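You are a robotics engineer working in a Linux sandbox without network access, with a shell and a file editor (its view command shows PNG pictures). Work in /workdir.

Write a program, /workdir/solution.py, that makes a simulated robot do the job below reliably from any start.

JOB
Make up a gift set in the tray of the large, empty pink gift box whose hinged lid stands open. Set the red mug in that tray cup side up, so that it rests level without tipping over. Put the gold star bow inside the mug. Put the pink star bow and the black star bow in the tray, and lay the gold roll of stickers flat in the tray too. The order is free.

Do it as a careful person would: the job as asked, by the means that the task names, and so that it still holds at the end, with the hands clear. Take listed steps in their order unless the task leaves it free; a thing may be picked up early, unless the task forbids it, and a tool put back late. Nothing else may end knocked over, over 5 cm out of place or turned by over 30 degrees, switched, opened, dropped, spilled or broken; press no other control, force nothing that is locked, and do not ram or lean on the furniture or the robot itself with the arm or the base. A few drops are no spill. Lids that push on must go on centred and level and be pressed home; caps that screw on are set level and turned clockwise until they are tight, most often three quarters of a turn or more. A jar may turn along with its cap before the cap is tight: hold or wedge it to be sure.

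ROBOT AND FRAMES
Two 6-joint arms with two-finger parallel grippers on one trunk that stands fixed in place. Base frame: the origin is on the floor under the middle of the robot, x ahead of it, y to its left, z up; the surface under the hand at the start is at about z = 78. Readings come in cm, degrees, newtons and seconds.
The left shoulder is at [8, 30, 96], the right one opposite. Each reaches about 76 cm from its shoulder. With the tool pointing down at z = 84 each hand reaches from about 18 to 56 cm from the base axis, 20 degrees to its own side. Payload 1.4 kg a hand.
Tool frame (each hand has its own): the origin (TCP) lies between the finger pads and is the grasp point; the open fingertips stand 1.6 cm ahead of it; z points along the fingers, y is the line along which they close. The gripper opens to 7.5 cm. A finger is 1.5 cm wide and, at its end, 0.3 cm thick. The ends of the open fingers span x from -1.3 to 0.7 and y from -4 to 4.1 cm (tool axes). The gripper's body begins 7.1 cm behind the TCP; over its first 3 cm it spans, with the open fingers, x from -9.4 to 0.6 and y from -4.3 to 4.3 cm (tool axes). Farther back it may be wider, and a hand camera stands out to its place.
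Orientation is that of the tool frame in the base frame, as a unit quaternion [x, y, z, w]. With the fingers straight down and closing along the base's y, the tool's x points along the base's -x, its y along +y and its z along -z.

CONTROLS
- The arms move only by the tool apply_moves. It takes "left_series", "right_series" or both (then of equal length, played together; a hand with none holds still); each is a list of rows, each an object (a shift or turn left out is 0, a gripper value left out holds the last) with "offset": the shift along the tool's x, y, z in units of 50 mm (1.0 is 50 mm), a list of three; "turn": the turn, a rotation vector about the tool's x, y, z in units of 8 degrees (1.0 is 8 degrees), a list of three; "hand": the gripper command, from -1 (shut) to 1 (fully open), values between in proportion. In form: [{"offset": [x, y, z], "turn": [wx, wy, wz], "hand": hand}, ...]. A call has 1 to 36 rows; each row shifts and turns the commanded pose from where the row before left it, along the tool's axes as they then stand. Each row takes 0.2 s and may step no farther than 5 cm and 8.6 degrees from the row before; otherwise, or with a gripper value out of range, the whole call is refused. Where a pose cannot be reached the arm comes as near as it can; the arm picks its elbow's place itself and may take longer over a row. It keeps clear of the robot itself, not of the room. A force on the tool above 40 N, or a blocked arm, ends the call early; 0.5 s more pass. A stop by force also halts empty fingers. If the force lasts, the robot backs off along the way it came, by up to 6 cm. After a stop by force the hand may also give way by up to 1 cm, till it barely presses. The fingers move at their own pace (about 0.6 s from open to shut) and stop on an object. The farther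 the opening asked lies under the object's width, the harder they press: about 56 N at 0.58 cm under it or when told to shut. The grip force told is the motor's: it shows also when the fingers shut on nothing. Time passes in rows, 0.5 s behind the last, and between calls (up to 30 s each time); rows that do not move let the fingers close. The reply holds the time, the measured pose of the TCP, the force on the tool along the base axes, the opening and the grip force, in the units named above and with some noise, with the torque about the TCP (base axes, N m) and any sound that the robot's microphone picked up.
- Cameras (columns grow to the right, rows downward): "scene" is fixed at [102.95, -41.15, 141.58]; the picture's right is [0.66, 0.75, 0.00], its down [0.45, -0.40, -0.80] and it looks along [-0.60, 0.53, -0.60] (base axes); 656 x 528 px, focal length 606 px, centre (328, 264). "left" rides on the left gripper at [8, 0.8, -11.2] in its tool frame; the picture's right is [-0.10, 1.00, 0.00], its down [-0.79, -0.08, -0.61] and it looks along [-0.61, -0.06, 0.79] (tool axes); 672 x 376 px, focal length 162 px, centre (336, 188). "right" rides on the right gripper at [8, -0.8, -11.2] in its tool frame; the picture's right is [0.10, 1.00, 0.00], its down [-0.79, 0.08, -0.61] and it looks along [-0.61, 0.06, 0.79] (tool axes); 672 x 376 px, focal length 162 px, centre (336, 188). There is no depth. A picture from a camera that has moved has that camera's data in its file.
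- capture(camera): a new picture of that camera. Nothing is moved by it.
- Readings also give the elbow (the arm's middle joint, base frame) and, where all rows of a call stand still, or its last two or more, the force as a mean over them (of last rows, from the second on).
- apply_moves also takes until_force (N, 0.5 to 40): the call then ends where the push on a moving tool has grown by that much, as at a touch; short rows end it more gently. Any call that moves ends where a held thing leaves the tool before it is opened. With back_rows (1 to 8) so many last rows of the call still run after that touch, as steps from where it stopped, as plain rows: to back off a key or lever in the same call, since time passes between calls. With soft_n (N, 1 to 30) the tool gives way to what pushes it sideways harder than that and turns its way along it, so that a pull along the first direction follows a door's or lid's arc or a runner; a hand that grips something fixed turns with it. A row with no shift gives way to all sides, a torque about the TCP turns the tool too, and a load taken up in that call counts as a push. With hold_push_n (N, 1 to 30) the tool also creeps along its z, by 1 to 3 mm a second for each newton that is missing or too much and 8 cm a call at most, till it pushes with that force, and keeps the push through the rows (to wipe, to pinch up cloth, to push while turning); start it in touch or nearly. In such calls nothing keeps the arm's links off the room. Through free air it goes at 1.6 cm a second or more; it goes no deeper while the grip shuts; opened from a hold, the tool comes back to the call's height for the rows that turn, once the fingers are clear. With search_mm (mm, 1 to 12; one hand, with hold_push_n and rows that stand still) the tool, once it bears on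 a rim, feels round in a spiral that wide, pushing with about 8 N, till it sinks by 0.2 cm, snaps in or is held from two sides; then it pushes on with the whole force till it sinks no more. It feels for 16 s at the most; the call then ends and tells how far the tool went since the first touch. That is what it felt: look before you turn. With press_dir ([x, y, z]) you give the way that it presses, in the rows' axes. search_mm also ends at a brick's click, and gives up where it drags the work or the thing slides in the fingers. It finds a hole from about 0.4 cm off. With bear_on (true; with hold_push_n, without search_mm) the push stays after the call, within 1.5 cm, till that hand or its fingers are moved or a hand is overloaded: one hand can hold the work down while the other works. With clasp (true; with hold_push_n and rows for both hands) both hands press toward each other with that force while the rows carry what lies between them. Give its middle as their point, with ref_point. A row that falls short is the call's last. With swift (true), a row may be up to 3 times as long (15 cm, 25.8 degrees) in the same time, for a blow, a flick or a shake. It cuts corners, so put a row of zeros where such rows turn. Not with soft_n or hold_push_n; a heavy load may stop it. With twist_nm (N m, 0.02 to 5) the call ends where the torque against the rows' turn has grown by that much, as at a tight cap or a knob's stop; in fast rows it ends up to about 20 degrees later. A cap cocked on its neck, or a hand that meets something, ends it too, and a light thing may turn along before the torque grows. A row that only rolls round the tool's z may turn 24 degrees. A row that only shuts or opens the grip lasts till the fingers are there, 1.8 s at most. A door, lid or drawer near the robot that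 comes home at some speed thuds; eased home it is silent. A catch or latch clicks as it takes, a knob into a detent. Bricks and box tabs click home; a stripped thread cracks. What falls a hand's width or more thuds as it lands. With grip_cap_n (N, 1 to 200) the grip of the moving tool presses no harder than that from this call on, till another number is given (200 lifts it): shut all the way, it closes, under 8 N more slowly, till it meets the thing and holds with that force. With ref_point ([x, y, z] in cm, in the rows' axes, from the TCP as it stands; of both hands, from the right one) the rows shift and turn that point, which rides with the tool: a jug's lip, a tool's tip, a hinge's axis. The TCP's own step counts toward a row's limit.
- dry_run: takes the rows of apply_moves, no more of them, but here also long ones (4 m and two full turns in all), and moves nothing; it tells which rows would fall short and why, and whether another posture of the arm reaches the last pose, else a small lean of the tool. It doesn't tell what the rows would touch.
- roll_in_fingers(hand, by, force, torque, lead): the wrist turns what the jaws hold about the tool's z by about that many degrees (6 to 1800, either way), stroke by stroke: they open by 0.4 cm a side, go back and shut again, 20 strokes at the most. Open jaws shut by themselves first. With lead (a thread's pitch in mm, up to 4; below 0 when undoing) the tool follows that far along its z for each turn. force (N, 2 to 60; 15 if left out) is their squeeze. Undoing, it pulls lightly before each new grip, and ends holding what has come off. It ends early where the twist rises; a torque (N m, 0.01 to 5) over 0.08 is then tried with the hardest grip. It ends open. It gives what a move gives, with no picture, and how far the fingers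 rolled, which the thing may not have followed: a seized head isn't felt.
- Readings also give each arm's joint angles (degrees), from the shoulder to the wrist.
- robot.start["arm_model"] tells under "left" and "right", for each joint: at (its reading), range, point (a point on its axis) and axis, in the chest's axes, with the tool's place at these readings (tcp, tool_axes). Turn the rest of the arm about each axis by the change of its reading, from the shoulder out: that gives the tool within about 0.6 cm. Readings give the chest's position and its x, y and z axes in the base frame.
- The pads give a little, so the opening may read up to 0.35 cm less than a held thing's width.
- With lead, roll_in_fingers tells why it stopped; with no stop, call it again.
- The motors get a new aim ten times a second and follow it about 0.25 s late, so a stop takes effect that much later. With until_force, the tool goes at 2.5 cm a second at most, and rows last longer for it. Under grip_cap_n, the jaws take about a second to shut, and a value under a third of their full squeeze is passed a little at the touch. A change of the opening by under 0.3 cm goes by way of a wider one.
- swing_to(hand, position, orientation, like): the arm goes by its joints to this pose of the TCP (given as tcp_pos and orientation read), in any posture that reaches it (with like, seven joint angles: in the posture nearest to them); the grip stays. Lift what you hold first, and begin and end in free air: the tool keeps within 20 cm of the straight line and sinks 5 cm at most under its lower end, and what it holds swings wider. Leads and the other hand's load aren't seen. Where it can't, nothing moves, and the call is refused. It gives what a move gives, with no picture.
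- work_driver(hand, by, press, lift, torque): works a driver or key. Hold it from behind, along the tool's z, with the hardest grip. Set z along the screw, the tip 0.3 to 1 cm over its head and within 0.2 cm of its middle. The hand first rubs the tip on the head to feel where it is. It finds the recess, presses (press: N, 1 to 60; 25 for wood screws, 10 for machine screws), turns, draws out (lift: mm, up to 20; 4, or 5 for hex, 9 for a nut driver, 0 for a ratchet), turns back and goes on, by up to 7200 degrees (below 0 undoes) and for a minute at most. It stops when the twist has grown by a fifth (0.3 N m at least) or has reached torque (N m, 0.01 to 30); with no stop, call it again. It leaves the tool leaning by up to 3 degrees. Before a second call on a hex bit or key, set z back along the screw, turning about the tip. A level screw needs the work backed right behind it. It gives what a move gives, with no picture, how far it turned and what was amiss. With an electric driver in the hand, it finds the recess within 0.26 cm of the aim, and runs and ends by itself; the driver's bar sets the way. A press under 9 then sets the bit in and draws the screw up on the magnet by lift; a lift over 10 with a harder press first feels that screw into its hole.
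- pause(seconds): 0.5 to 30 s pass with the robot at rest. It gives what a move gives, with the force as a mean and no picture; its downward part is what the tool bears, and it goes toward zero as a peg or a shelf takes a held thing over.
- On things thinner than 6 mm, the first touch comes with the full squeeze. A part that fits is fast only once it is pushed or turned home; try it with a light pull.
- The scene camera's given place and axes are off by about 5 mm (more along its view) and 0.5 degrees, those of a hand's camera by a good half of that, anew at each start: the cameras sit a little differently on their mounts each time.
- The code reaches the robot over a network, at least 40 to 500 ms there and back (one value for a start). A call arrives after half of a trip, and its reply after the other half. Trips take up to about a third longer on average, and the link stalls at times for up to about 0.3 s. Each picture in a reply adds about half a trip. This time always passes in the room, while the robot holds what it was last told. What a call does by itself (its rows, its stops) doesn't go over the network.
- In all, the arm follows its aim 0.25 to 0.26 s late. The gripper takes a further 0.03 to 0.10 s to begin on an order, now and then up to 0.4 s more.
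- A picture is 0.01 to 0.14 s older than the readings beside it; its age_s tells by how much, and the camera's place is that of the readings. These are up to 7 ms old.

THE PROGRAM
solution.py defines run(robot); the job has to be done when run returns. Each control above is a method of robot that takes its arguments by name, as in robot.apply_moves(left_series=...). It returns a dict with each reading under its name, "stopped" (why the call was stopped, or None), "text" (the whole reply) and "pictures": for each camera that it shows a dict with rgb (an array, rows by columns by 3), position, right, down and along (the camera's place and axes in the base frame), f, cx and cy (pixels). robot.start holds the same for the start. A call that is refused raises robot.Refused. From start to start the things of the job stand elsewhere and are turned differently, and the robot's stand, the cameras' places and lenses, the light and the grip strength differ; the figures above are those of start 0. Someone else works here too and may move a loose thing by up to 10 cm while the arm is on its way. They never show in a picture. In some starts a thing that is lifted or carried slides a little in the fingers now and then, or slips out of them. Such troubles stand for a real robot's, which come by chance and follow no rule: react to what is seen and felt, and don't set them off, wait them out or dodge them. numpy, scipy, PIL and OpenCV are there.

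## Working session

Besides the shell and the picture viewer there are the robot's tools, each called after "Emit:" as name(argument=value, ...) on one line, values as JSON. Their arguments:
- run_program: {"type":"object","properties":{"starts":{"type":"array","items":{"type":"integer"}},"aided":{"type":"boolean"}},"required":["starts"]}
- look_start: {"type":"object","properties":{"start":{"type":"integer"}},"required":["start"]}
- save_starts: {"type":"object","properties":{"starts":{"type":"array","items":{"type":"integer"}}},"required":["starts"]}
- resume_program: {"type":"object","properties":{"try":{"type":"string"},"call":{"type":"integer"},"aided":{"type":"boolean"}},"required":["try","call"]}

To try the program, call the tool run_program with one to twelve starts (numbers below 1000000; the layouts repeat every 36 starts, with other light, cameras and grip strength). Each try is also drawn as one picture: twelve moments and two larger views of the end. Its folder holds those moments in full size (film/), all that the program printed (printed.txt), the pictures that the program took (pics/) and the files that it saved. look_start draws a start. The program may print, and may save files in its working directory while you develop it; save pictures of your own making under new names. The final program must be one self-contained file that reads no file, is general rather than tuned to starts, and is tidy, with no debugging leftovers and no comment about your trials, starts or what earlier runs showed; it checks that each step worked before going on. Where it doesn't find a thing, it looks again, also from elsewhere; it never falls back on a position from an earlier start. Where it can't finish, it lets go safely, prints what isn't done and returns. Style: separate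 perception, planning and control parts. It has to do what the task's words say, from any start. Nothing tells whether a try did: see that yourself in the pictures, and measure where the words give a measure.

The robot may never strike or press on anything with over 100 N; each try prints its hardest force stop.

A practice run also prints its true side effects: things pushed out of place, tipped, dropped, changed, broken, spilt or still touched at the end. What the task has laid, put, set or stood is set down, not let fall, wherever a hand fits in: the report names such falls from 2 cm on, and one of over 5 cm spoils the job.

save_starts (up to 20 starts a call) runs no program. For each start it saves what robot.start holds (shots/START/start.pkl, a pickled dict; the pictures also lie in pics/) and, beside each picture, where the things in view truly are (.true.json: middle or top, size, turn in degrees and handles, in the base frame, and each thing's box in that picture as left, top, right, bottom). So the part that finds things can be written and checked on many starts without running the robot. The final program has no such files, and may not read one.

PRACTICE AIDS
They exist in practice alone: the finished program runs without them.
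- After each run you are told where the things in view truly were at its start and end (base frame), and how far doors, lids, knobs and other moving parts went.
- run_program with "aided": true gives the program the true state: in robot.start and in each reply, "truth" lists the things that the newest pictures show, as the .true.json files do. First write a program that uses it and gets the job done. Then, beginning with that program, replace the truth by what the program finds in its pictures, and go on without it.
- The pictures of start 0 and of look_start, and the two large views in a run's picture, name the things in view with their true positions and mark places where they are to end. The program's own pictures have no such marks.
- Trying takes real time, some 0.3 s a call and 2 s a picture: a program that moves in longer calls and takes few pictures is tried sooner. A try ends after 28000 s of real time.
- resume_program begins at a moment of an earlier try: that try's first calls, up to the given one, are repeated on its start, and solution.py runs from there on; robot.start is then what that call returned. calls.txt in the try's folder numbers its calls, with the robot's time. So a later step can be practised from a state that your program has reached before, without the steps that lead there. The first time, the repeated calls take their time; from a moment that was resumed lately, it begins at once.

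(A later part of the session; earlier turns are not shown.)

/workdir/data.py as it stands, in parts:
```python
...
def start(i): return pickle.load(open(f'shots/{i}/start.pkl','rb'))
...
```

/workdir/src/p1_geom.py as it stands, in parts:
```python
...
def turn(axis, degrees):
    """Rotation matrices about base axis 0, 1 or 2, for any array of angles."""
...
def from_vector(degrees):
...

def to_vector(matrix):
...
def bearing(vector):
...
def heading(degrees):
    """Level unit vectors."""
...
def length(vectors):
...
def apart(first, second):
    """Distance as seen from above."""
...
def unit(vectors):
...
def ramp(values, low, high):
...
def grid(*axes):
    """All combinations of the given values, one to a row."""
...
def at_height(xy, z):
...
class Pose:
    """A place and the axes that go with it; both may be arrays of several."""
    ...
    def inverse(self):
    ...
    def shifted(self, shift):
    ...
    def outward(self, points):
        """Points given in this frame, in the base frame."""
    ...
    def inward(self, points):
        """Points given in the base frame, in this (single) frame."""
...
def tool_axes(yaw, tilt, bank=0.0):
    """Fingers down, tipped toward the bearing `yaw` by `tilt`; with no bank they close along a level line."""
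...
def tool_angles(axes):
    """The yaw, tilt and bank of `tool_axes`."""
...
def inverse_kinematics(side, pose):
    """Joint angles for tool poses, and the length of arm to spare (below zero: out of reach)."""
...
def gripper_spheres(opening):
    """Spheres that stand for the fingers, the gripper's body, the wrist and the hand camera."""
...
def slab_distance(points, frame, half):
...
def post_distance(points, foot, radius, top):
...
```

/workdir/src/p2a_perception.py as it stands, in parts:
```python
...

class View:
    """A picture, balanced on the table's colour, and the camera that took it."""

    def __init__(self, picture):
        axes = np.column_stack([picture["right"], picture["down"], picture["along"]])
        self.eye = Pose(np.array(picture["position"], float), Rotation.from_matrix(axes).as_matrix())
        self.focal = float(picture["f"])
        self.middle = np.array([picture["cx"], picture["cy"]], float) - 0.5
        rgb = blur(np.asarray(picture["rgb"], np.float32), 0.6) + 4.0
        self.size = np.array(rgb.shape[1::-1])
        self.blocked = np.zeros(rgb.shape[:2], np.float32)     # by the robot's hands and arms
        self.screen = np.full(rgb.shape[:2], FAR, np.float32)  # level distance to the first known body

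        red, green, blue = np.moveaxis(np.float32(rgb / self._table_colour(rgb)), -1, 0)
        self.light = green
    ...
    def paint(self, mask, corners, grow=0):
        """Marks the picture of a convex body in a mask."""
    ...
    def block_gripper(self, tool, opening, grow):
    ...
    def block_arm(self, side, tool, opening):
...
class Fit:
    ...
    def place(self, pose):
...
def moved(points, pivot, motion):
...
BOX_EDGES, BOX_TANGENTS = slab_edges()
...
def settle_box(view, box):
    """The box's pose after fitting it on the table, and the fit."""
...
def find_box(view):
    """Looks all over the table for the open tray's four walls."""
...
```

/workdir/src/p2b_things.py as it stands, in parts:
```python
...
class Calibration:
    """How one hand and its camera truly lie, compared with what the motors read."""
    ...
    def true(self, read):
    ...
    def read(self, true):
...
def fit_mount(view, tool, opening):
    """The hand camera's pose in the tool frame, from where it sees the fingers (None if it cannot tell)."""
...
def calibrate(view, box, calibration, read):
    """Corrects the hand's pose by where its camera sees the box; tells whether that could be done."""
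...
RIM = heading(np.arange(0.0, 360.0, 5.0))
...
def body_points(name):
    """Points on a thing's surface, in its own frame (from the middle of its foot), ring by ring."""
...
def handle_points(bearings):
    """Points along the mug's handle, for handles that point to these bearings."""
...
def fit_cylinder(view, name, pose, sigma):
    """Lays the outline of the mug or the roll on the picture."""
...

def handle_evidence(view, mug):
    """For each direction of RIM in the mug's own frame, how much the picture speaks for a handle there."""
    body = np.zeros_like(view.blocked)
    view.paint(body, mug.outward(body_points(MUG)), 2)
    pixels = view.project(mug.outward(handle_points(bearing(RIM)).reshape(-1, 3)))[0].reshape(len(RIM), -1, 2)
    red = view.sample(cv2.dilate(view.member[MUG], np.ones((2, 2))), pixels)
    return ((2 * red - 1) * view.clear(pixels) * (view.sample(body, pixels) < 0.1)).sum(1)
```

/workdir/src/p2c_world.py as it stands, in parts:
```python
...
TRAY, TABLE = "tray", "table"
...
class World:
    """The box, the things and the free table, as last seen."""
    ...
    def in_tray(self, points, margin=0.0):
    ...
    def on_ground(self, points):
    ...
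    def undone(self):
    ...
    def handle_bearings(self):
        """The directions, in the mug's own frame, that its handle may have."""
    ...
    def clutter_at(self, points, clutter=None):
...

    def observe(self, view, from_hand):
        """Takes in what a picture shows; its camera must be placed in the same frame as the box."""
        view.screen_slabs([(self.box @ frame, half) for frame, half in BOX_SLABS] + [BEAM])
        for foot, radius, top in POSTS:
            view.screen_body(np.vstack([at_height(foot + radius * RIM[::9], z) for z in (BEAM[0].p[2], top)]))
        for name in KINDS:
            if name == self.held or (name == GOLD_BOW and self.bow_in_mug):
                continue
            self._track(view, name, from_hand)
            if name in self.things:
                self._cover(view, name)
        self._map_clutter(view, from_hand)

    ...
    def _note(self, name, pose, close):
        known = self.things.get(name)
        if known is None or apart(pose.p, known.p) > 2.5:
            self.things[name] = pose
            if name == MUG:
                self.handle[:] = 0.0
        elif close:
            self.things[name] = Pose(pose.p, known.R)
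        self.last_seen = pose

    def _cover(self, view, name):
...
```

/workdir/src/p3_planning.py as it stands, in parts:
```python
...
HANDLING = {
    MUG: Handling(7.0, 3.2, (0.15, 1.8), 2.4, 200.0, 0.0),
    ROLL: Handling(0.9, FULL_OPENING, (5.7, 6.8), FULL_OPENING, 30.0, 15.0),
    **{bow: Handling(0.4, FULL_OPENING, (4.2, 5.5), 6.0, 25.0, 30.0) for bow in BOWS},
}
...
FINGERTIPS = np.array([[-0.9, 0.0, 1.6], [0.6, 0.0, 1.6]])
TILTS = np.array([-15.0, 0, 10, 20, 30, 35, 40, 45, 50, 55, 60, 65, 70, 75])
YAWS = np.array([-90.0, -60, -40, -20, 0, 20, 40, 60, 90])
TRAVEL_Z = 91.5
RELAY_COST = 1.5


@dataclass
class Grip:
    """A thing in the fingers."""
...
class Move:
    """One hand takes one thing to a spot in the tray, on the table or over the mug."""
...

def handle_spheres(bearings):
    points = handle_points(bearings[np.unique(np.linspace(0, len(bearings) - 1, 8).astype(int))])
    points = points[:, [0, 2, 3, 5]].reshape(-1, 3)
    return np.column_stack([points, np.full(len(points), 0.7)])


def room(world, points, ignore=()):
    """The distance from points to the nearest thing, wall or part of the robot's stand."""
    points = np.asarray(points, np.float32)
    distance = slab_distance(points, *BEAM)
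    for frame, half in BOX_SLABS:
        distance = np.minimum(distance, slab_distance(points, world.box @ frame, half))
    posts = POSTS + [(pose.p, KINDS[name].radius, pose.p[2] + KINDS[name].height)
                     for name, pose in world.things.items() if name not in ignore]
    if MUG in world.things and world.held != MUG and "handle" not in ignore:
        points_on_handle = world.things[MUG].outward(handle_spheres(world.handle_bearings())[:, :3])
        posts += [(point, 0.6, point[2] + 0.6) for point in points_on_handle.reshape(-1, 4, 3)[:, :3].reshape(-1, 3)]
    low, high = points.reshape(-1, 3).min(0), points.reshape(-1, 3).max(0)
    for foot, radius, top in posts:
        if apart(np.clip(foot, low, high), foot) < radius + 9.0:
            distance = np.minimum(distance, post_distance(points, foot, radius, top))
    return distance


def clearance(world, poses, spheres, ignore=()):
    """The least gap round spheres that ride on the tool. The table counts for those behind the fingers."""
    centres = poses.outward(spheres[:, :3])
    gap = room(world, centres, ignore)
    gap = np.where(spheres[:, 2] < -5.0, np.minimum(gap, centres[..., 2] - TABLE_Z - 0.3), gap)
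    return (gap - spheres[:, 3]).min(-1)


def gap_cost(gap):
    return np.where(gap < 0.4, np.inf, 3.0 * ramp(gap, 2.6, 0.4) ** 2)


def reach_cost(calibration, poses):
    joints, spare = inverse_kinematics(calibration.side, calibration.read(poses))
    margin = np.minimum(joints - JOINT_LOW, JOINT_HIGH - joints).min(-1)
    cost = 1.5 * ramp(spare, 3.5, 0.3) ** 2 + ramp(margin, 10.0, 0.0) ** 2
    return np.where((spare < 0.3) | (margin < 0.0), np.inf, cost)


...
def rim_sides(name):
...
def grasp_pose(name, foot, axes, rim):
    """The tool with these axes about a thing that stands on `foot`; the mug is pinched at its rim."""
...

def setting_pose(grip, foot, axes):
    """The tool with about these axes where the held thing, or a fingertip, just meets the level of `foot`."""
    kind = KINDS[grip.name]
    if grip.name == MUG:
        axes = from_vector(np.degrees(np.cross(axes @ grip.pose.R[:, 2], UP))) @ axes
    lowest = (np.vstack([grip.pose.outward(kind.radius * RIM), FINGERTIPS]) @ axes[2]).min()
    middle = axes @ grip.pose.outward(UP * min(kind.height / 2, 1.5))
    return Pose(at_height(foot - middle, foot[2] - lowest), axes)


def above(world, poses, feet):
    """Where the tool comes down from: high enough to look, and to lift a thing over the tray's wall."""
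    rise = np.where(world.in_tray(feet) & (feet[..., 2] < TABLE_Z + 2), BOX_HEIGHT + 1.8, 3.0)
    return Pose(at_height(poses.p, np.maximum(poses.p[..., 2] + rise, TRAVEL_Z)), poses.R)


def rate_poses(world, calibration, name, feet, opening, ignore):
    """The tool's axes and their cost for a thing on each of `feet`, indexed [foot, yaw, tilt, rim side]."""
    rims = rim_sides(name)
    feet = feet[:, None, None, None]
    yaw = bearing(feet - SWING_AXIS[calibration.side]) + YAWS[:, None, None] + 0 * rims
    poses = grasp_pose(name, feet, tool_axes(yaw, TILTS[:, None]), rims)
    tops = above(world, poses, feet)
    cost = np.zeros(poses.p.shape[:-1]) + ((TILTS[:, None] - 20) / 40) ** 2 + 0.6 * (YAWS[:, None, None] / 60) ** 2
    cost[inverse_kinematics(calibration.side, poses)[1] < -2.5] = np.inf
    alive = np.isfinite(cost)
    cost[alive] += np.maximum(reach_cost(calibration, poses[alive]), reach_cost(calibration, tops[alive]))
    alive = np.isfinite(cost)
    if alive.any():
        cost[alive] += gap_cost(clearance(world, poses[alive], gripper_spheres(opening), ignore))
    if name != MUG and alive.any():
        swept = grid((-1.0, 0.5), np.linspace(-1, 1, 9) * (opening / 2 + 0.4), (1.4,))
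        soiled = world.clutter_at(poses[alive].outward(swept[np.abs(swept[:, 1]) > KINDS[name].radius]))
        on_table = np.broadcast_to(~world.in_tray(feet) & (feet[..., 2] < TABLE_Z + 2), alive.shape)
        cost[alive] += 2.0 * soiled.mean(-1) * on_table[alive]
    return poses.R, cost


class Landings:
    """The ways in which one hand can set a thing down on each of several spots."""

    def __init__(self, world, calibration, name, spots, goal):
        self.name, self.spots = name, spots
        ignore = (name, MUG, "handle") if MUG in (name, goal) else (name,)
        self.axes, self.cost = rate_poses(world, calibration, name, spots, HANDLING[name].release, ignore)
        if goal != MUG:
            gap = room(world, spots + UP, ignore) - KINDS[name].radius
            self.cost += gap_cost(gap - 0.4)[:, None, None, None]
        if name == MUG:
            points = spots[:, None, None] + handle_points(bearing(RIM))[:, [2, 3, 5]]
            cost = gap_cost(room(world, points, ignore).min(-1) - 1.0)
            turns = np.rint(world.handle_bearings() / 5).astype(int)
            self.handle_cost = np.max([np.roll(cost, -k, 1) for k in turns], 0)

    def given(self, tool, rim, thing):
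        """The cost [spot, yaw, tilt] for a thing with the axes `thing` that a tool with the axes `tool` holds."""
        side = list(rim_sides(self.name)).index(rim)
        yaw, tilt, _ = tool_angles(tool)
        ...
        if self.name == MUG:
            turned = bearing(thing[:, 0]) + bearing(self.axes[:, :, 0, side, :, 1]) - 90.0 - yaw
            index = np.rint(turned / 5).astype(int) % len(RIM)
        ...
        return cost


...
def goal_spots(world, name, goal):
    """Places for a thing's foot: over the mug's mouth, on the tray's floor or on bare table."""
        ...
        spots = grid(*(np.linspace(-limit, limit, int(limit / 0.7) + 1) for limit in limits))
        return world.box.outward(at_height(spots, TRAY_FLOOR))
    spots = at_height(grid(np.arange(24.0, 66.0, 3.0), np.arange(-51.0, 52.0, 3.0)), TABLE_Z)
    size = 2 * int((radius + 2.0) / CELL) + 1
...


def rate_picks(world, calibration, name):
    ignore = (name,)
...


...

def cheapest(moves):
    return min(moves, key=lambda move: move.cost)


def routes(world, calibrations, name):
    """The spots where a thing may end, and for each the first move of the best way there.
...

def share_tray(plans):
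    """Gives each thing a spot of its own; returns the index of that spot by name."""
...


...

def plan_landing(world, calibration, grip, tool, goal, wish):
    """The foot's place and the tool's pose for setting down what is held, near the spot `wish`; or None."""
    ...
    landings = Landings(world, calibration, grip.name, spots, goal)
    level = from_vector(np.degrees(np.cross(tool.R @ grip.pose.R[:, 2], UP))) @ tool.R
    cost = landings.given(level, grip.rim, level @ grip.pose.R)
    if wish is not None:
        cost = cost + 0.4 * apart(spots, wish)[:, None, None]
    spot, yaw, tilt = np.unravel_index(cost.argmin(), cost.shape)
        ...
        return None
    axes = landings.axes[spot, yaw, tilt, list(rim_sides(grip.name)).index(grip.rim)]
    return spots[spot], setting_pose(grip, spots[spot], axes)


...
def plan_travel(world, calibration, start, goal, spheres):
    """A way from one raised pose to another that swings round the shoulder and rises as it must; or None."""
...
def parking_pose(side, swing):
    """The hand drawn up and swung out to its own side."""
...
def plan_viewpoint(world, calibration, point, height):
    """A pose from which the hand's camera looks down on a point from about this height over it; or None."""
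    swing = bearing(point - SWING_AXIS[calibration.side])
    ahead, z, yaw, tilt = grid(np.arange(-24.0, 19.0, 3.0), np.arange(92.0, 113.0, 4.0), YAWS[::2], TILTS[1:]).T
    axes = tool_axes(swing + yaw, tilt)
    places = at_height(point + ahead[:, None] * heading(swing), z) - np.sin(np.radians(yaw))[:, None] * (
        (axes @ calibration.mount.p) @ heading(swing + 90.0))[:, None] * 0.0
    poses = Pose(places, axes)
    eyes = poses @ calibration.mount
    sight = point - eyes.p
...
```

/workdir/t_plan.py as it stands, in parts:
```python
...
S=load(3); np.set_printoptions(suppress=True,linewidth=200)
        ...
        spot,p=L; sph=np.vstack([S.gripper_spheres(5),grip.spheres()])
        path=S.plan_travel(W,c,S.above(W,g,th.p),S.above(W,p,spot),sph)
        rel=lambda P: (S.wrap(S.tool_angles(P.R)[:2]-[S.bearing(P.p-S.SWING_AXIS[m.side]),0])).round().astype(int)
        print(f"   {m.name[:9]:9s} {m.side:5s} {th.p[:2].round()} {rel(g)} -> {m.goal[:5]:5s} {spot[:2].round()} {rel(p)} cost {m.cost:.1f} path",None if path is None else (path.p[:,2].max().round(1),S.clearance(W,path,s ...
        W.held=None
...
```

```bash
cd /workdir && python - <<'EOF'
p='/workdir/src/p3_planning.py'; s=open(p).read()
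a=s.index('def room'); b=s.index('def clearance')
s=s[:a]+'''def room(world, points, ignore=()):
    """The distance from points to the nearest thing, wall or part of the robot's stand, up to ROOMY."""
    slabs = [BEAM] + [(world.box @ frame, half) for frame, half in BOX_SLABS]
    posts = POSTS + [(pose.p, KINDS[name].radius, pose.p[2] + KINDS[name].height)
                     for name, pose in world.things.items() if name not in ignore]
    if MUG in world.things and "handle" not in ignore:
        bearings = world.handle_bearings()
        bearings = bearings[np.unique(np.linspace(0, len(bearings) - 1, 8).astype(int))]
        on_handle = world.things[MUG].outward(handle_points(bearings)[:, :4].reshape(-1, 3))
        posts += [(point, 0.6, point[2] + 0.6) for point in on_handle]
    flat = points.reshape(-1, 3)
    x, y, z = np.ascontiguousarray(flat.T, np.float32)
    distance = np.full(len(flat), ROOMY)

    def near(low, high):
        low, high = np.float32(low - ROOMY), np.float32(high + ROOMY)
        return np.flatnonzero((z < high[2]) & (x > low[0]) & (x < high[0]) & (y > low[1]) & (y < high[1]))

    for frame, half in slabs:
        extent = np.abs(frame.R) @ half
        index = near(frame.p - extent, frame.p + extent)
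        distance[index] = np.minimum(distance[index], slab_distance(flat[index], frame, half))
    for foot, radius, top in posts:
        index = near(foot - radius, at_height(foot + radius, top))
        distance[index] = np.minimum(distance[index], post_distance(flat[index], foot, radius, top))
    return distance.reshape(points.shape[:-1])


'''+s[b:]
a=s.index('def handle_spheres'); b=s.index('def room'); s=s[:a]+s[b:]
s=s.replace('RELAY_COST = 1.5','RELAY_COST = 1.5\nROOMY = 8.0\nLAST_DROP = 1.0     # from this height a small thing may be let go where the hand cannot get lower')
s=s.replace('3.0 * ramp(gap, 2.6, 0.4) ** 2','3.0 * ramp(gap, 2.2, 0.4) ** 2').replace('gap_cost(gap - 0.4)[:, None, None, None]','(gap_cost(gap - 0.2) + spots[:, 2] - world.on_ground(spots)[:, 2])[:, None, None, None]')
s=s.replace('1.5 * ramp(spare, 3.5, 0.3) ** 2','1.5 * ramp(spare, 3.0, 0.3) ** 2')
a=s.index('def above'); b=s.index('def rate_poses')
s=s[:a]+'''def above(world, side, name, poses, feet):
    """Where the tool comes down from: high enough to look, and to lift a thing over the tray's wall.

    Near the end of the arm's reach, that is a little closer to the shoulder for small things.
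    """
    rise = np.where(world.in_tray(feet) & (feet[..., 2] < TABLE_Z + 2), BOX_HEIGHT + 1.8, 3.0)
    tops = Pose(at_height(poses.p, np.maximum(poses.p[..., 2] + rise, TRAVEL_Z)), poses.R)
    if name == MUG:
        return tops
    pull = np.clip(3.0 - inverse_kinematics(side, tops)[1], 0.0, 0.3 * (tops.p[..., 2] - poses.p[..., 2]))
    return tops.shifted(-pull[..., None] * heading(bearing(tops.p - SWING_AXIS[side])))


'''+s[b:]
a=s.index('def rate_poses'); b=s.index('class Landings')
s=s[:a]+'''def rate_poses(world, calibration, name, feet, opening, ignore):
    """The cost of having the tool at a thing on each of `feet`, indexed [foot, yaw, tilt, rim side].

    The tool's yaw is counted from the arm's own bearing to the thing.
    """
    side, rims = calibration.side, rim_sides(name)
    cost = np.full((len(feet), len(YAWS), len(TILTS), len(rims)), np.inf)
    farthest = 52.0 + 26.0 * np.sin(np.radians(TILTS)) * np.cos(np.radians(YAWS[:, None])) + 3.0 * (name == MUG)
    index = np.nonzero((apart(feet, SWING_AXIS[side])[:, None, None, None] < farthest[..., None]) & (cost > 0))
    feet, yaw, tilt = feet[index[0]], YAWS[index[1]], TILTS[index[2]]
    poses = grasp_pose(name, feet, tool_axes(bearing(feet - SWING_AXIS[side]) + yaw, tilt), rims[index[3]])
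    total = ((tilt - 20) / 40) ** 2 + 0.6 * (yaw / 60) ** 2
    total += np.maximum(reach_cost(calibration, poses), reach_cost(calibration, above(world, side, name, poses, feet)))
    alive = np.isfinite(total)
    total[alive] += gap_cost(clearance(world, poses[alive], gripper_spheres(opening), ignore))
    alive = np.isfinite(total) & ~world.in_tray(feet) & (feet[:, 2] < TABLE_Z + 2)
    if name != MUG and alive.any():
        swept = grid((-1.0, 0.5), np.linspace(-1, 1, 17) * (FULL_OPENING / 2 + 0.4), (1.4,))
        swept = swept[np.abs(swept[:, 1]) > KINDS[name].radius]
        total[alive] += 2.0 * world.clutter_at(poses[alive].outward(swept)).mean(-1)
    cost[index] = total
    return cost


def option_axes(side, foot, yaw, tilt):
    """The tool's axes for indices of `rate_poses`."""
    return tool_axes(bearing(foot - SWING_AXIS[side]) + YAWS[yaw], TILTS[tilt])


'''+s[b:]
s=s.replace('''        self.axes, self.cost = rate_poses(''','''        self.yaws = bearing(spots - SWING_AXIS[calibration.side])[:, None] + YAWS
        self.cost = rate_poses(''')
s=s.replace('''bearing(thing[:, 0]) + bearing(self.axes[:, :, 0, side, :, 1]) - 90.0 - yaw''','''bearing(thing[:, 0]) + self.yaws - yaw''')
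s=s.replace('''        return world.box.outward(at_height(spots, TRAY_FLOOR))
''','''        drops = (0.0,) if name == MUG else (0.0, LAST_DROP)
        return world.box.outward(np.vstack([at_height(spots, TRAY_FLOOR + drop) for drop in drops]))
''')
a=s.index('def rate_picks'); b=s.index('def cheapest')
s=s[:a]+'''def rate_picks(world, calibration, name, ignore=()):
    return rate_poses(world, calibration, name, world.things[name].p[None], HANDLING[name].approach, (name, *ignore))[0]


def direct_moves(world, calibration, landings, goal):
    """For each spot of `landings`, the best move of this hand that brings the thing there."""
    name, side = landings.name, calibration.side
    thing, costs = world.things[name], rate_picks(world, calibration, name)
    picks, totals = [(None, 0)], [np.full(len(landings.spots), np.inf)]
    for yaw, tilt, rim in np.argwhere(np.isfinite(costs)):
        if name == MUG or costs[yaw, tilt, rim] == costs[:, tilt, rim].min():
            picks.append((option_axes(side, thing.p, yaw, tilt), rim_sides(name)[rim]))
            totals.append(costs[yaw, tilt, rim] + landings.given(*picks[-1], thing.R).min((1, 2)))
    return [Move(name, side, *picks[best], goal, spot, total)
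            for spot, best, total in zip(landings.spots, np.argmin(totals, 0), np.min(totals, 0))]


'''+s[b:]
a=s.index('def share_tray'); b=s.index('def plan_landing')
s=s[:a]+'''def share_tray(plans, mug_first):
    """Gives each thing a spot of its own in the tray; returns the move that leads there, by name."""
    names = sorted(plans, key=lambda name: -KINDS[name].radius)
    chosen, totals = np.zeros((1, 0), int), np.zeros(1)
    for count, name in enumerate(names):
        spots, moves = plans[name]
        own = np.minimum([move.cost for move in moves], 100.0)
        usable = np.flatnonzero(own < 100.0) if own.min() < 100.0 else np.zeros(1, int)
        cost = totals[:, None] + own[usable]
        for k, other in enumerate(names[:count]):
            gap = apart(plans[other][0][:, None], spots[usable]) - KINDS[name].radius - KINDS[other].radius
            crowding = np.minimum(gap_cost(gap - 0.7), 30.0)
            if other == MUG:
                crowding += 30.0 * ramp(gap, 5.5, 3.5) ** 2 if mug_first else ramp(gap, 5.0, 2.0)
            cost += crowding[chosen[:, k]]
        best = np.argsort(cost, axis=None)[:4000]
        earlier, spot = np.unravel_index(best, cost.shape)
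        chosen, totals = np.column_stack([chosen[earlier], usable[spot]]), cost.ravel()[best]
    return {name: plans[name][1][spot] for name, spot in zip(names, chosen[0])}


def hemmed_in(world, calibrations, name):
    """Whether a thing would be much easier to take with the others gone."""
    now, alone = (min(rate_picks(world, calibration, name, ignore).min() for calibration in calibrations)
                  for ignore in ((), (*KINDS, "handle") if name != MUG else tuple(KINDS)))
    return now > alone + 2.0


def plan_move(world, calibrations, names):
    """The next move for these things, taken in their order as far as they can be moved well; or None."""
    names = sorted(names, key=lambda name: hemmed_in(world, calibrations, name))
    plans = None
    for name in names:
        if name == GOLD_BOW:
            move = routes(world, calibrations, name)[1][0] if MUG in world.things else None
        else:
            plans = plans or {other: routes(world, calibrations, other) for other in names if other != GOLD_BOW}
            move = share_tray(plans, mug_first=name == MUG)[name]
        if move is not None and np.isfinite(move.cost):
            return move
    return None


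'''+s[b:]
s=s.replace('''    axes = landings.axes[spot, yaw, tilt, list(rim_sides(grip.name)).index(grip.rim)]
    return spots[spot], setting_pose(grip, spots[spot], axes)''','''    return spots[spot], setting_pose(grip, spots[spot], option_axes(calibration.side, spots[spot], yaw, tilt))''')
s=s.replace('0.4 * apart(spots, wish)','1.0 * apart(spots, wish)')
open(p,'w').write(s)
p='/workdir/t_plan.py'; s=open(p).read()
s=s.replace('S.above(W,g,th.p),S.above(W,p,spot)','S.above(W,m.side,m.name,g,th.p),S.above(W,m.side,m.name,p,spot)').replace('{spot[:2].round()}','{spot.round()}')
open(p,'w').write(s)
EOF
python -m cProfile -s tottime t_plan.py 0 3 14 2>&1 | sed 's/np.float64//g' | head -60 | cut -c1-170
```

```text
0 {'red mu': 0.8, 'gold r': 0.9, 'gold s': None, 'pink s': 0.7, 'black ': 0.8} 4 -10.0 5.0
   gold star left  [40. 42.] [40 20] -> red m [58. 21. 88.] [ 0 30] cost 0.8 path ((92.9), (3.0))
   gold roll right [ 49. -19.] [-20  40] -> tray  [ 69. -19.  79.] [-20  45] cost 2.6 path ((91.5), (3.0))
   pink star right [33. 16.] [-20  30] -> tray  [ 64. -12.  79.] [-20  35] cost 4.0 path ((91.5), (3.0))
   black sta right [30. 27.] [ 0 40] -> tray  [69. -7. 79.] [ 0 45] cost 4.4 path ((91.5), (3.0))
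   red mug   left  [58. 21.] [ 4 55] -> tray  [66.  2. 78.] [-17  55] cost 1.7 path ((100.0), (3.0))
   t 9.7
3 {'red mu': 0.4, 'gold r': 0.5, 'gold s': 0.6, 'pink s': 0.5, 'black ': 1.1} 3 -2.0 8.0
   gold star left  [49. 20.] [-20  45] -> red m [76. 14. 88.] [ 0 65] cost 2.7 path ((93.0), (3.0))
   gold roll right [ 43. -22.] [-41  45] -> tray  [ 73. -18.  79.] [ 0 50] cost 3.6 path ((91.5), (3.0))
   pink star right [49.  7.] [ 0 40] -> tray  [ 72. -26.  79.] [-20  50] cost 5.5 path ((91.5), (3.0))
   red mug   left  [76. 14.] [-3 65] -> table [39.  9. 78.] [-5 65] cost 6.7 path ((91.5), (3.0))
   red mug   right [39.  9.] [24 60] -> tray  [71. -9. 78.] [-17  60] cost 2.2 path ((100.0), (2.9))
   STUCK ['black star bow']
   t 7.9
14 {'red mu': 2.2, 'gold r': 0.3, 'gold s': 0.7, 'pink s': 0.7, 'black ': 0.2} 3 0.0 10.0
   gold star left  [49. 24.] [-20  45] -> red m [75.  5. 88.] [ 0 70] cost 3.0 path ((93.1), (3.0))
   gold roll right [ 53. -40.] [ 0 40] -> tray  [ 68. -13.  78.] [-20  45] cost 1.3 path ((91.5), (3.0))
   pink star right [43. 14.] [ 0 30] -> tray  [ 66. -28.  78.] [ 0 30] cost 0.9 path ((91.5), (3.0))
   black sta right [34. 22.] [ 0 35] -> tray  [ 69. -21.  78.] [ 0 40] cost 2.1 path ((91.5), (3.0))
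   red mug   left  [75.  5.] [-3 70] -> table [30.  3. 78.] [-6 70] cost 10.9 path ((100.0), (2.2))
   red mug   right [30.  3.] [ 5 65] -> tray  [ 78. -27.  78.] [ 3 65] cost 3.9 path ((97.0), (3.0))
   t 11.2
         2942929 function calls (2927906 primitive calls) in 35.872 seconds

   Ordered by: internal time

   ncalls  tottime  percall  cumtime  percall filename:lineno(function)
    86341    3.330    0.000    3.330    0.000 {method 'reduce' of 'numpy.ufunc' objects}
     5371    2.725    0.001    2.748    0.001 p1_geom.py:89(outward)
    21050    2.466    0.000    3.312    0.000 p3_planning.py:75(near)
     1056    2.255    0.002   11.486    0.011 p3_planning.py:61(room)
     2859    2.211    0.001    4.115    0.001 p1_geom.py:139(inverse_kinematics)
    22670    2.027    0.000    2.278    0.000 p1_geom.py:7(turn)
     2544    1.631    0.001    3.268    0.001 p1_geom.py:168(wrist_axes)
    10649    1.453    0.000    1.453    0.000 p1_geom.py:96(inward)
      180    1.161    0.006    1.161    0.006 {filter2D}
    33040    0.857    0.000    2.353    0.000 _linalg.py:2623(norm)
     1272    0.725    0.001    5.911    0.005 p2b_things.py:21(_error)
     7392    0.701    0.000    2.871    0.000 p1_geom.py:213(slab_distance)
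    21644    0.628    0.000    0.628    0.000 {method 'nonzero' of 'numpy.ndarray' objects}
    13658    0.604    0.000    1.788    0.000 p1_geom.py:217(post_distance)
      844    0.584    0.001   12.814    0.015 p3_planning.py:89(clearance)
     1146    0.553    0.000    1.288    0.001 p2a_perception.py:73(project)
      928    0.485    0.001    0.485    0.001 {remap}
     2310    0.438    0.000    1.318    0.001 p3_planning.py:190(given)
    14294    0.418    0.000    1.257    0.000 p1_geom.py:46(apart)
     1056    0.369    0.000    0.369    0.000 {built-in method numpy.ascontiguousarray}
     3138    0.357    0.000    0.694    0.000 p1_geom.py:129(tool_axes)
    17450    0.320    0.000    0.435    0.000 _stride_tricks_impl.py:340(_broadcast_to)
     1272    0.307    0.000    6.227    0.005 p2b_things.py:28(read)
     1471    0.305    0.000    0.838    0.001 p2a_perception.py:79(holds)
      444    0.302    0.001   23.005    0.052 p3_planning.py:144(rate_poses)
     9043    0.280    0.000    0.460    0.000 function_base.py:26(linspace)
     2374    0.270    0.000    0.745    0.000 p1_geom.py:134(tool_angles)
    27734    0.245    0.000    0.245    0.000 {built-in method numpy.zeros}
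    16127    0.240    0.000    0.700    0.000 p1_geom.py:64(at_height)
      460    0.216    0.000    0.333    0.001 p3_planning.py:114(grasp_pose)
     4700    0.215    0.000    0.228    0.000 shape_base.py:380(stack)
   130825    0.200    0.000    0.200    0.000 {built-in method numpy.asarray}
```

```bash
cd /workdir && python - <<'EOF'
p='/workdir/src/p3_planning.py'; s=open(p).read()
a=s.index('def setting_pose'); b=s.index('def above')
s=s[:a]+'''def setting_pose(world, grip, foot, axes):
    """The tool with about these axes where the held thing's foot is at `foot`, or as low as the ground allows."""
    kind = KINDS[grip.name]
    if grip.name == MUG:
        axes = levelled(axes, grip)
    lowest = (np.vstack([grip.pose.outward(kind.radius * RIM), FINGERTIPS]) @ axes[2]).min()
    height = max(foot[2] - axes[2] @ grip.pose.p, world.on_ground(foot)[2] - lowest)
    return Pose(at_height(foot - axes @ grip.pose.outward(UP * min(kind.height / 2, 1.5)), height), axes)


def levelled(axes, grip):
    """The nearest axes of the tool at which the held thing is upright."""
    up = axes @ grip.pose.R[:, 2]
    return from_vector(unit(np.cross(up, UP)) * np.degrees(np.arccos(np.clip(up[2], -1, 1)))) @ axes


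def hover(name, pose):
    """Straight over a grasp, with the fingertips just clear of the thing's top."""
    return pose.shifted(UP * (KINDS[name].height - HANDLING[name].tip_height + 1.3))


'''+s[b:]
s=s.replace('''    level = from_vector(np.degrees(np.cross(tool.R @ grip.pose.R[:, 2], UP))) @ tool.R
''','''    level = levelled(tool.R, grip)
''').replace('setting_pose(grip, spots[spot]','setting_pose(world, grip, spots[spot]').replace('LAST_DROP = 1.0 ','LAST_DROP = 1.2 ')
a=s.index('    places = at_height(point + ahead'); b=s.index('    eyes = poses @')
s=s[:a]+'''    places = point + ahead[:, None] * heading(swing) - axes @ calibration.mount.p
    poses = Pose(at_height(places, z), axes)
'''+s[b:]
s=s.replace('grid(np.arange(-24.0, 19.0, 3.0), np.arange(92.0, 113.0, 4.0), YAWS[::2], TILTS[1:]).T','grid(np.arange(-24.0, 1.0, 2.0), np.arange(92.0, 117.0, 4.0), YAWS, TILTS).T')
open(p,'w').write(s)
EOF
cat > src/p4_control.py <<'EOF'


# ======================================================================================
# Control
# ======================================================================================

ROW_SHIFT, ROW_TURN, ROWS_PER_CALL = 5.0, 8.0, 36   # the units and the limit of apply_moves
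FREE_PACE, LADEN_PACE, FINE_PACE = 4.0, 2.5, 1.2    # cm a row
TURN_PACE = 6.5                                     # degrees a row
BLOCKED_LAG = 1.25


class Setback(Exception):
    """A step did not go as planned."""


class Arm:
    """Moves one hand to true poses, as far as its calibration knows them."""

    def __init__(self, robot, side):
        self.robot, self.side = robot, side
        self._take(robot.start)
        self.command = self.read
        self.told_mount = self.read.inverse() @ camera_pose(robot.start["pictures"][side])
        self.calibration = Calibration(side, self.told_mount)
        self.mount_fitted = False

    @property
    def pose(self):
        return self.calibration.true(self.read)

    def holds(self, name):
        low, high = HANDLING[name].widths
        return low < self.opening < high and self.squeeze > 4.0

    def view(self, picture=None):
        """What the hand's camera sees, with the gripper masked."""
        view = View(picture or self.robot.capture(camera=self.side)["pictures"][self.side])
        self.read = view.eye @ self.told_mount.inverse()
        if not self.mount_fitted and self.opening > FULL_OPENING - 0.2:
            mount = fit_mount(view, self.read, self.opening)
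            if mount is not None:
                self.calibration.mount, self.mount_fitted = mount, True
        view.eye = self.pose @ self.calibration.mount
        view.block_gripper(self.pose, self.opening, 2 if self.mount_fitted else 6)
        return view

    def follow(self, path, pace):
        """Runs along a dense path."""
        path = self.calibration.read(path)
        corners = [self.command]
        for k in range(len(path.p)):
            if k == len(path.p) - 1 or self._steps(corners[-1], path[k + 1], pace) > 1:
                corners.append(path[k])
        self._run(corners[1:], pace)

    def go(self, target, pace=LADEN_PACE):
        self._run([self.calibration.read(target)], pace)

    def settle(self, target, tolerance=0.15):
        """Takes out what friction and sag leave between the hand and a pose close by."""
        for _ in range(4):
            error = target.p - self.pose.p
            if length(error * (1.0, 1.0, 0.3)) < tolerance:
                return
            self._nudge(target, error * (1.0, 1.0, 0.5))

    def lower(self, target):
        """Goes down to a pose in short steps, stopping where it meets something; tells the height left."""
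        for _ in range(12):
            error = target.p - self.pose.p
            if error[2] > -0.12 or self.read.p[2] - self.command.p[2] > BLOCKED_LAG:
                break
            sideways = np.where(np.abs(error[:2]) > 0.08, 0.7 * error[:2], 0.0)
            self._nudge(target, np.r_[sideways, max(error[2], -1.0)])
        return self.pose.p[2] - target.p[2]

    def open(self, width):
        self._call([{"hand": 2 * width / FULL_OPENING - 1}], grip_cap_n=200)

    def shut(self, force):
        self._call([{"hand": -1.0}], grip_cap_n=force)
        for _ in range(3):
            before = self.opening
            self._call([{}])
            if abs(self.opening - before) < 0.08:
                return

    def _nudge(self, target, shift):
        self._run([Pose(self.command.p + shift, self.calibration.read(target).R)], FINE_PACE)

    @staticmethod
    def _steps(first, last, pace):
        return max(length(last.p - first.p) / pace, length(to_vector(first.R.T @ last.R)) / TURN_PACE)

    def _within_reach(self, pose):
        for _ in range(2):
            joints, spare = inverse_kinematics(self.side, pose)
            pose = pose.shifted(heading(joints[0]) * min(spare - 0.1, 0.0))
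        return pose

    def _run(self, corners, pace):
        rows, ends, last = [], [], self.command
        for corner in map(self._within_reach, corners):
            count = max(int(np.ceil(self._steps(last, corner, pace) - 0.05)), 1)
            shift, spin = (corner.p - last.p) / count, to_vector(last.R.T @ corner.R) / count
            for _ in range(count):
                rows.append({"offset": (shift @ last.R / ROW_SHIFT).tolist(), "turn": (spin / ROW_TURN).tolist()})
                last = Pose(last.p + shift, last.R @ from_vector(spin))
                ends.append(last)
        for first in range(0, len(rows), ROWS_PER_CALL):
            self.command = ends[min(first + ROWS_PER_CALL, len(rows)) - 1]
            self._call(rows[first:first + ROWS_PER_CALL])

    def _call(self, rows, **options):
        try:
            reply = self.robot.apply_moves(**{f"{self.side}_series": rows}, **options)
        except self.robot.Refused as refusal:
            self.command = self.read
            raise Setback(f"the {self.side} arm refused a move: {refusal}") from None
        self._take(reply)
        if reply["stopped"] or length(self.read.p - self.command.p) > 3.0 or any("out of reach" in key for key in reply):
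            self.command = self.read
        if reply["stopped"]:
            raise Setback(f"the {self.side} arm was stopped: {reply['stopped']}")

    def _take(self, reply):
        side = self.side
        self.read = Pose(np.array(reply[f"{side}_tcp_pos"], float),
                         Rotation.from_quat(reply[f"{side}_orientation"]).as_matrix())
        self.opening, self.squeeze = reply[f"{side}_grip_width"], reply[f"{side}_grasp_force"]
EOF
cat > src/p5_job.py <<'EOF'


# ======================================================================================
# The job
# ======================================================================================

MOST_MOVES = 30


class Job:
    def __init__(self, robot):
        self.robot = robot
        self.world = World()
        self.arms = {side: Arm(robot, side) for side in SIDES}
        self.grip = None

    def run(self):
        self.prepare()
        for _ in range(MOST_MOVES):
            if not self.world.undone():
                break
            names = [name for name in self.world.undone() if name in self.world.things]
            move = plan_move(self.world, [arm.calibration for arm in self.arms.values()], names)
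            if move is None:
                break
            arm = self.arms[move.side]
            try:
                self.make_way(arm)
                self.pick(arm, move)
                self.set_down(arm, move.goal, move.spot)
            except Setback as setback:
                print("Setback:", setback)
                self.recover(arm)
            self.look_from_afar()
        for arm in self.arms.values():
            self.park(arm)
        self.look_from_afar()
        print("Not done:", self.world.undone())

    # ---- Looking ---------------------------------------------------------------------

    def prepare(self):
        pictures = self.robot.start["pictures"]
        self.look_from_afar(pictures["scene"])
        for side, arm in self.arms.items():
            self.look(arm, pictures[side])
        for side, arm in self.arms.items():
            for swing, yaw in ((0.0, 0.0), (-20.0, 35.0), (20.0, -35.0)):
                if arm.calibration.known and arm.mount_fitted:
                    break
                self.make_way(arm)
                swing = np.clip(bearing(self.world.box.p - SWING_AXIS[side]), -35.0, 35.0) + swing
                self.travel(arm, Pose(at_height(SWING_AXIS[side] + 42.0 * heading(swing), 96.0), tool_axes(swing + yaw, 35.0)))
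                self.look(arm)

    def look_from_afar(self, picture=None):
        view = View(picture or self.robot.capture(camera="scene")["pictures"]["scene"])
        for side, arm in self.arms.items():
            view.block_arm(side, arm.pose, arm.opening)
        self.world.locate_box(view)
        if self.world.box is not None:
            self.world.observe(view, from_hand=False)

    def look(self, arm, picture=None):
        """Looks with a hand's camera; tells whether the box was seen where it is known to be."""
        view = arm.view(picture)
        if self.grip is not None:
            self.grip.pose = held_pose(view, self.grip.name, arm.pose, self.grip.pose)
        sure = calibrate(view, self.world.box, arm.calibration, arm.read)
        if arm.calibration.known:
            self.world.observe(view, from_hand=True)
        return sure

    # ---- Moving ----------------------------------------------------------------------

    def travel(self, arm, goal):
        spheres = gripper_spheres(arm.opening)
        if self.grip is not None:
            spheres = np.vstack([spheres, self.grip.spheres()])
        path = plan_travel(self.world, arm.calibration, arm.pose, goal, spheres)
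        if path is None:
            raise Setback(f"no free way for the {arm.side} hand")
        arm.follow(path, FREE_PACE if self.grip is None else LADEN_PACE)

    def park(self, arm, swing=45.0):
        goal = parking_pose(arm.side, swing)
        if length(goal.p - arm.pose.p) > 5.0:
            self.travel(arm, goal)

    def make_way(self, arm):
        for other in self.arms.values():
            if other is not arm:
                self.park(other)

    def pick(self, arm, move):
        world, name, handling = self.world, move.name, HANDLING[move.name]
        planned = world.things[name].p

        def grasp():
            if name not in world.things or apart(world.things[name].p, planned) > 2.5:
                raise Setback(f"the {name} is not where it was")
            return grasp_pose(name, world.things[name].p, move.axes, move.rim)

        arm.open(handling.approach)
        top = above(world, arm.side, name, grasp(), planned)
        self.travel(arm, top)
        self.look(arm)
        arm.go(hover(name, grasp()))
        for _ in range(3):
            self.look(arm)
            off = apart(grasp().p, arm.pose.p)
            arm.settle(hover(name, grasp()))
            if off < 0.7:
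                break
        if arm.lower(grasp()) > 0.7:
            raise Setback(f"the fingers met something over the {name}")
        arm.shut(handling.force)
        if not arm.holds(name):
            raise Setback(f"the fingers did not get the {name}")
        held = arm.pose.inverse() @ world.things.pop(name)
        held.p[1] = -move.rim * (KINDS[MUG].radius - MUG_WALL / 2)
        self.grip, world.held = Grip(name, held, move.rim, arm.opening), name
        arm.go(hover(name, arm.pose), FINE_PACE)
        arm.go(above(world, arm.side, name, grasp_pose(name, planned, move.axes, move.rim), planned))
        self.check_grip(arm)

    def check_grip(self, arm):
        if not arm.holds(self.grip.name):
            raise Setback(f"the {self.grip.name} slipped out")

    def set_down(self, arm, goal, spot):
        world, grip = self.world, self.grip
        name = grip.name

        def landing():
            self.check_grip(arm)
            if goal == MUG and MUG not in world.things:
                raise Setback("the mug is not where it was")
            found = plan_landing(world, arm.calibration, grip, arm.pose, goal, spot)
            if found is None:
                raise Setback(f"no place for the {name}")
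            return found

        if name == MUG:
            self.look(arm)
        spot, pose = landing()
        for _ in range(3):
            top = above(world, arm.side, name, pose, spot)
            self.travel(arm, top)
            self.look(arm)
            spot, pose = landing()
            if apart(above(world, arm.side, name, pose, spot).p, arm.pose.p) < 1.5:
                break
        arm.go(pose.shifted(2.0 * UP))
        self.look(arm)
        spot = goal_spots(world, name, goal)[0] if goal == MUG and MUG in world.things else spot
        pose = setting_pose(world, grip, spot, pose.R)
        arm.settle(pose.shifted(2.0 * UP), 0.15 if goal == MUG else 0.3)
        self.check_grip(arm)
        arm.lower(pose.shifted(-UP * (0.5 if name == MUG else 0.0)))
        placed = arm.pose @ grip.pose
        arm.open(HANDLING[name].release)
        self.grip = world.held = None
        if goal == MUG:
            world.bow_in_mug = True
        else:
            world.things[name] = Pose(world.on_ground(placed.p), turn(2, bearing(placed.R[:, 0])))
        arm.go(hover(name, arm.pose), FINE_PACE)
        arm.go(top)
        self.look(arm)
        if goal == MUG:
            point = world.things[MUG].p + UP * 2.0
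            pose = plan_viewpoint(world, arm.calibration, point, 20.0)
            if pose is not None:
                self.travel(arm, pose)
                self.look(arm)

    def recover(self, arm):
        if self.grip is not None and arm.holds(self.grip.name):
            self.set_down(arm, TABLE, None)
            return
        self.grip = self.world.held = None
        if arm.squeeze > 4.0:
            arm.open(min(arm.opening + 2.0, FULL_OPENING))
        arm.go(Pose(at_height(arm.pose.p, max(arm.pose.p[2], TRAVEL_Z)), arm.pose.R))


def run(robot):
    Job(robot).run()
EOF
python - <<'EOF'
p='/workdir/src/p2a_perception.py'; s=open(p).read()
s=s.replace('''        axes = np.column_stack([picture["right"], picture["down"], picture["along"]])
        self.eye = Pose(np.array(picture["position"], float), Rotation.from_matrix(axes).as_matrix())
''','''        self.eye = camera_pose(picture)
''').replace('''class View:''','''def camera_pose(picture):
    axes = np.column_stack([picture["right"], picture["down"], picture["along"]])
    return Pose(np.array(picture["position"], float), Rotation.from_matrix(axes).as_matrix())


class View:''')
open(p,'w').write(s)
p='/workdir/src/p2b_things.py'; s=open(p).read()
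s=s.replace('''def handle_evidence''','''def held_pose(view, name, tool, held):
    """Where a held thing now sits in the tool frame; it is masked in the view afterwards."""
    pose = tool @ held
    if name == MUG:
        fit = fit_cylinder(view, name, pose, (4.0, 4.0, 0.01, 0.7, 0.7, 0.5))
        if fit.share > 0.6:
            pose = fit.place(pose)
    view.paint(view.blocked, pose.outward(body_points(name)), 6)
    return tool.inverse() @ pose


def handle_evidence''')
open(p,'w').write(s)
p='/workdir/src/p2c_world.py'; s=open(p).read()
s=s.replace('''    def observe(self''','''    def locate_box(self, view):
        """Finds the box in the scene camera's picture, or follows it if it has been moved."""
        box = None
        if self.box is not None:
            box, fit = settle_box(view, self.box)
            if fit.share < 0.6:
                box = None
        box = box or find_box(view)
        if box is not None and (self.box is None or length(box.outward(BOX_EDGES) - self.box.outward(BOX_EDGES)).max() > 1.2):
            self.box = box

    def observe(self''').replace('''        self.last_seen = pose
''','')
open(p,'w').write(s)
EOF
cat > src/dev.py <<'EOF'


# ---------------- development logging (not part of the final program) ----------------
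import builtins, pickle, time, traceback
np.set_printoptions(suppress=True, linewidth=220, precision=2)
_log = None
_truth = {}
def log(*a): builtins.print(*a, file=_log, flush=True)
def print(*a): builtins.print(*a); log('PRINT', *a)
class _Robot:
    def __init__(s, r): s.r = r; s.start = r.start; s.Refused = r.Refused; s.n = 0; s.t = 0; s.truth = r.start.get('truth'); s.last = r.start
    def apply_moves(s, **k):
        s.n += 1; r = s.r.apply_moves(**k); s.t = r.get('t'); s.last = r; return r
    def pause(s, **k):
        s.n += 1; r = s.r.pause(**k); s.t = r.get('t'); s.last = r; return r
    def capture(s, **k):
        s.n += 1; r = s.r.capture(**k); s.truth = r.get('truth'); return r
    def __getattr__(s, k): return getattr(s.r, k)
def _wrap(cls, name, before=None, after=None):
    f = getattr(cls, name)
    def g(self, *a, **k):
        x = before(self, *a, **k) if before else None
        try: r = f(self, *a, **k)
        except Setback:
            if after and name == '_call': after(self, None, x, *a, **k)
            raise
        if after: after(self, r, x, *a, **k)
        return r
    setattr(cls, name, g)
def _called(arm, r, x, rows, **k):
    R = arm.robot.last; side = arm.side
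    extra = [key for key in R if 'reach' in key or 'sound' in key or 'heard' in key]
    log(f"  [{arm.robot.n}] t{arm.robot.t} {side[0]} rows {len(rows)} at {arm.pose.p} {tool_angles(arm.pose.R).round()} lag {arm.read.p - x} F {np.round(R[side + '_ft_force'])} w {arm.opening} g {arm.squeeze}", R['stopped'] or '', *[(e, R[e]) for e in extra])
_wrap(Arm, '_call', lambda arm, *a, **k: arm.command.p.copy(), _called)
def _state(job): return pickle.dumps(dict(box=None if job.world.box is None else vars(job.world.box), things={k: vars(v) for k, v in job.world.things.items()},
    handle=job.world.handle, held=job.world.held, bow_in_mug=job.world.bow_in_mug, grip=job.grip and vars(job.grip.pose),
    arms={s: dict(read=vars(a.read), opening=a.opening, told=vars(a.told_mount), mount=vars(a.calibration.mount), fitted=a.mount_fitted, twist=a.calibration.twist, shift=a.calibration.shift, known=a.calibration.known) for s, a in job.arms.items()}))
_states = []
def _looked(job, r, x, arm=None, *a, **k):
    side = arm.side if isinstance(arm, Arm) else 'scene'
    T = job.robot.truth
    _states.append((job.robot.n, side, x, _state(job), T)); pickle.dump(_states, open('states.pkl', 'wb'))
    W = job.world; o = f"LOOK [{job.robot.n}] {side} {r}"
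    if side != 'scene': o += f" twist {arm.calibration.twist.round(1)} shift {arm.calibration.shift}"
    if job.grip: o += f" grip {job.grip.pose.p} up {(arm.pose.R @ job.grip.pose.R[:, 2]) if side != 'scene' else ''}"
    o += ' | ' + ' '.join(f"{n[:6]}{p.p[:2].round(1)}" for n, p in W.things.items()) + f" h{len(W.handle_bearings())}"
    log(o)
    if T and W.box is not None:
        b = [t for t in T if t['name'] == 'large magnetic gift box']
        if b: _truth['box'] = Pose(at_height(np.array(b[0]['centre']), 78.0), turn(2, b[0]['yaw'] + 90))
        X = W.box @ _truth['box'].inverse() if 'box' in _truth else Pose(np.zeros(3), np.eye(3))
        o = '     truth'
        for t in T:
            if t['name'] in ('mug', 'star bow', 'seal sticker roll'):
                c = np.array(t['centre'], float)
                if t['name'] == 'mug': c -= 1.9 * heading(t['yaw'])
                c = X.outward(c); o += f" {t['name'][:4]}{c.round(1)}" + (f"tilt{t.get('tilt')}" if t.get('tilt') else '')
                if side != 'scene' and length(c - arm.pose.p) < 9: o += f"<tool {arm.pose.inward(c).round(1)}>"
        log(o)
_wrap(Job, 'look', lambda job, *a, **k: _state(job), _looked)
_wrap(Job, 'look_from_afar', lambda job, *a, **k: _state(job), _looked)
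_wrap(Job, 'pick', lambda job, arm, m: log(f"PICK {m.name} {m.side} {tool_angles(m.axes).round()} rim {m.rim} -> {m.goal} {m.spot} cost {m.cost:.1f}"))
_wrap(Job, 'set_down', lambda job, arm, goal, spot: log(f"SET {goal} {spot}"))
_run = run
def run(robot):
    global _log
    _log = open('log.txt', 'w'); t0 = time.process_time()
    try: _run(_Robot(robot))
    except Exception:
        log(traceback.format_exc()); builtins.print(traceback.format_exc()[-600:])
    log('cpu', time.process_time() - t0)
EOF
cat > build.sh <<'EOF'
#!/bin/bash
# build.sh [final|extra.py]
cd /workdir; cat src/p*.py > solution.py
if [ "$1" != final ]; then cat src/dev.py >> solution.py; [ -n "$1" ] && cat "$1" >> solution.py; fi
python -m pyflakes solution.py 2>/dev/null; python -c "import ast;ast.parse(open('solution.py').read())"; wc -l solution.py
EOF
chmod +x build.sh; ./build.sh; python t_plan.py 0 2>&1 | sed 's/np.float64//g'
```

```text
1699 solution.py
0 {'red mu': 0.8, 'gold r': 0.9, 'gold s': None, 'pink s': 0.7, 'black ': 0.8} 4 -10.0 5.0
   gold star left  [40. 42.] [40 20] -> red m [58. 21. 88.] [ 0 30] cost 0.8 path ((94.0), (2.7))
   gold roll right [ 49. -19.] [-20  40] -> tray  [ 69. -19.  78.] [-20  45] cost 2.6 path ((91.5), (3.0))
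   pink star right [33. 16.] [-20  30] -> tray  [ 64. -12.  79.] [-20  35] cost 4.0 path ((91.5), (3.0))
   black sta right [30. 27.] [ 0 40] -> tray  [69. -7. 79.] [ 0 50] cost 4.3 path ((91.5), (3.0))
   red mug   left  [58. 21.] [ 4 55] -> tray  [66.  2. 78.] [-17  55] cost 1.7 path ((100.0), (3.0))
   t 8.4
```

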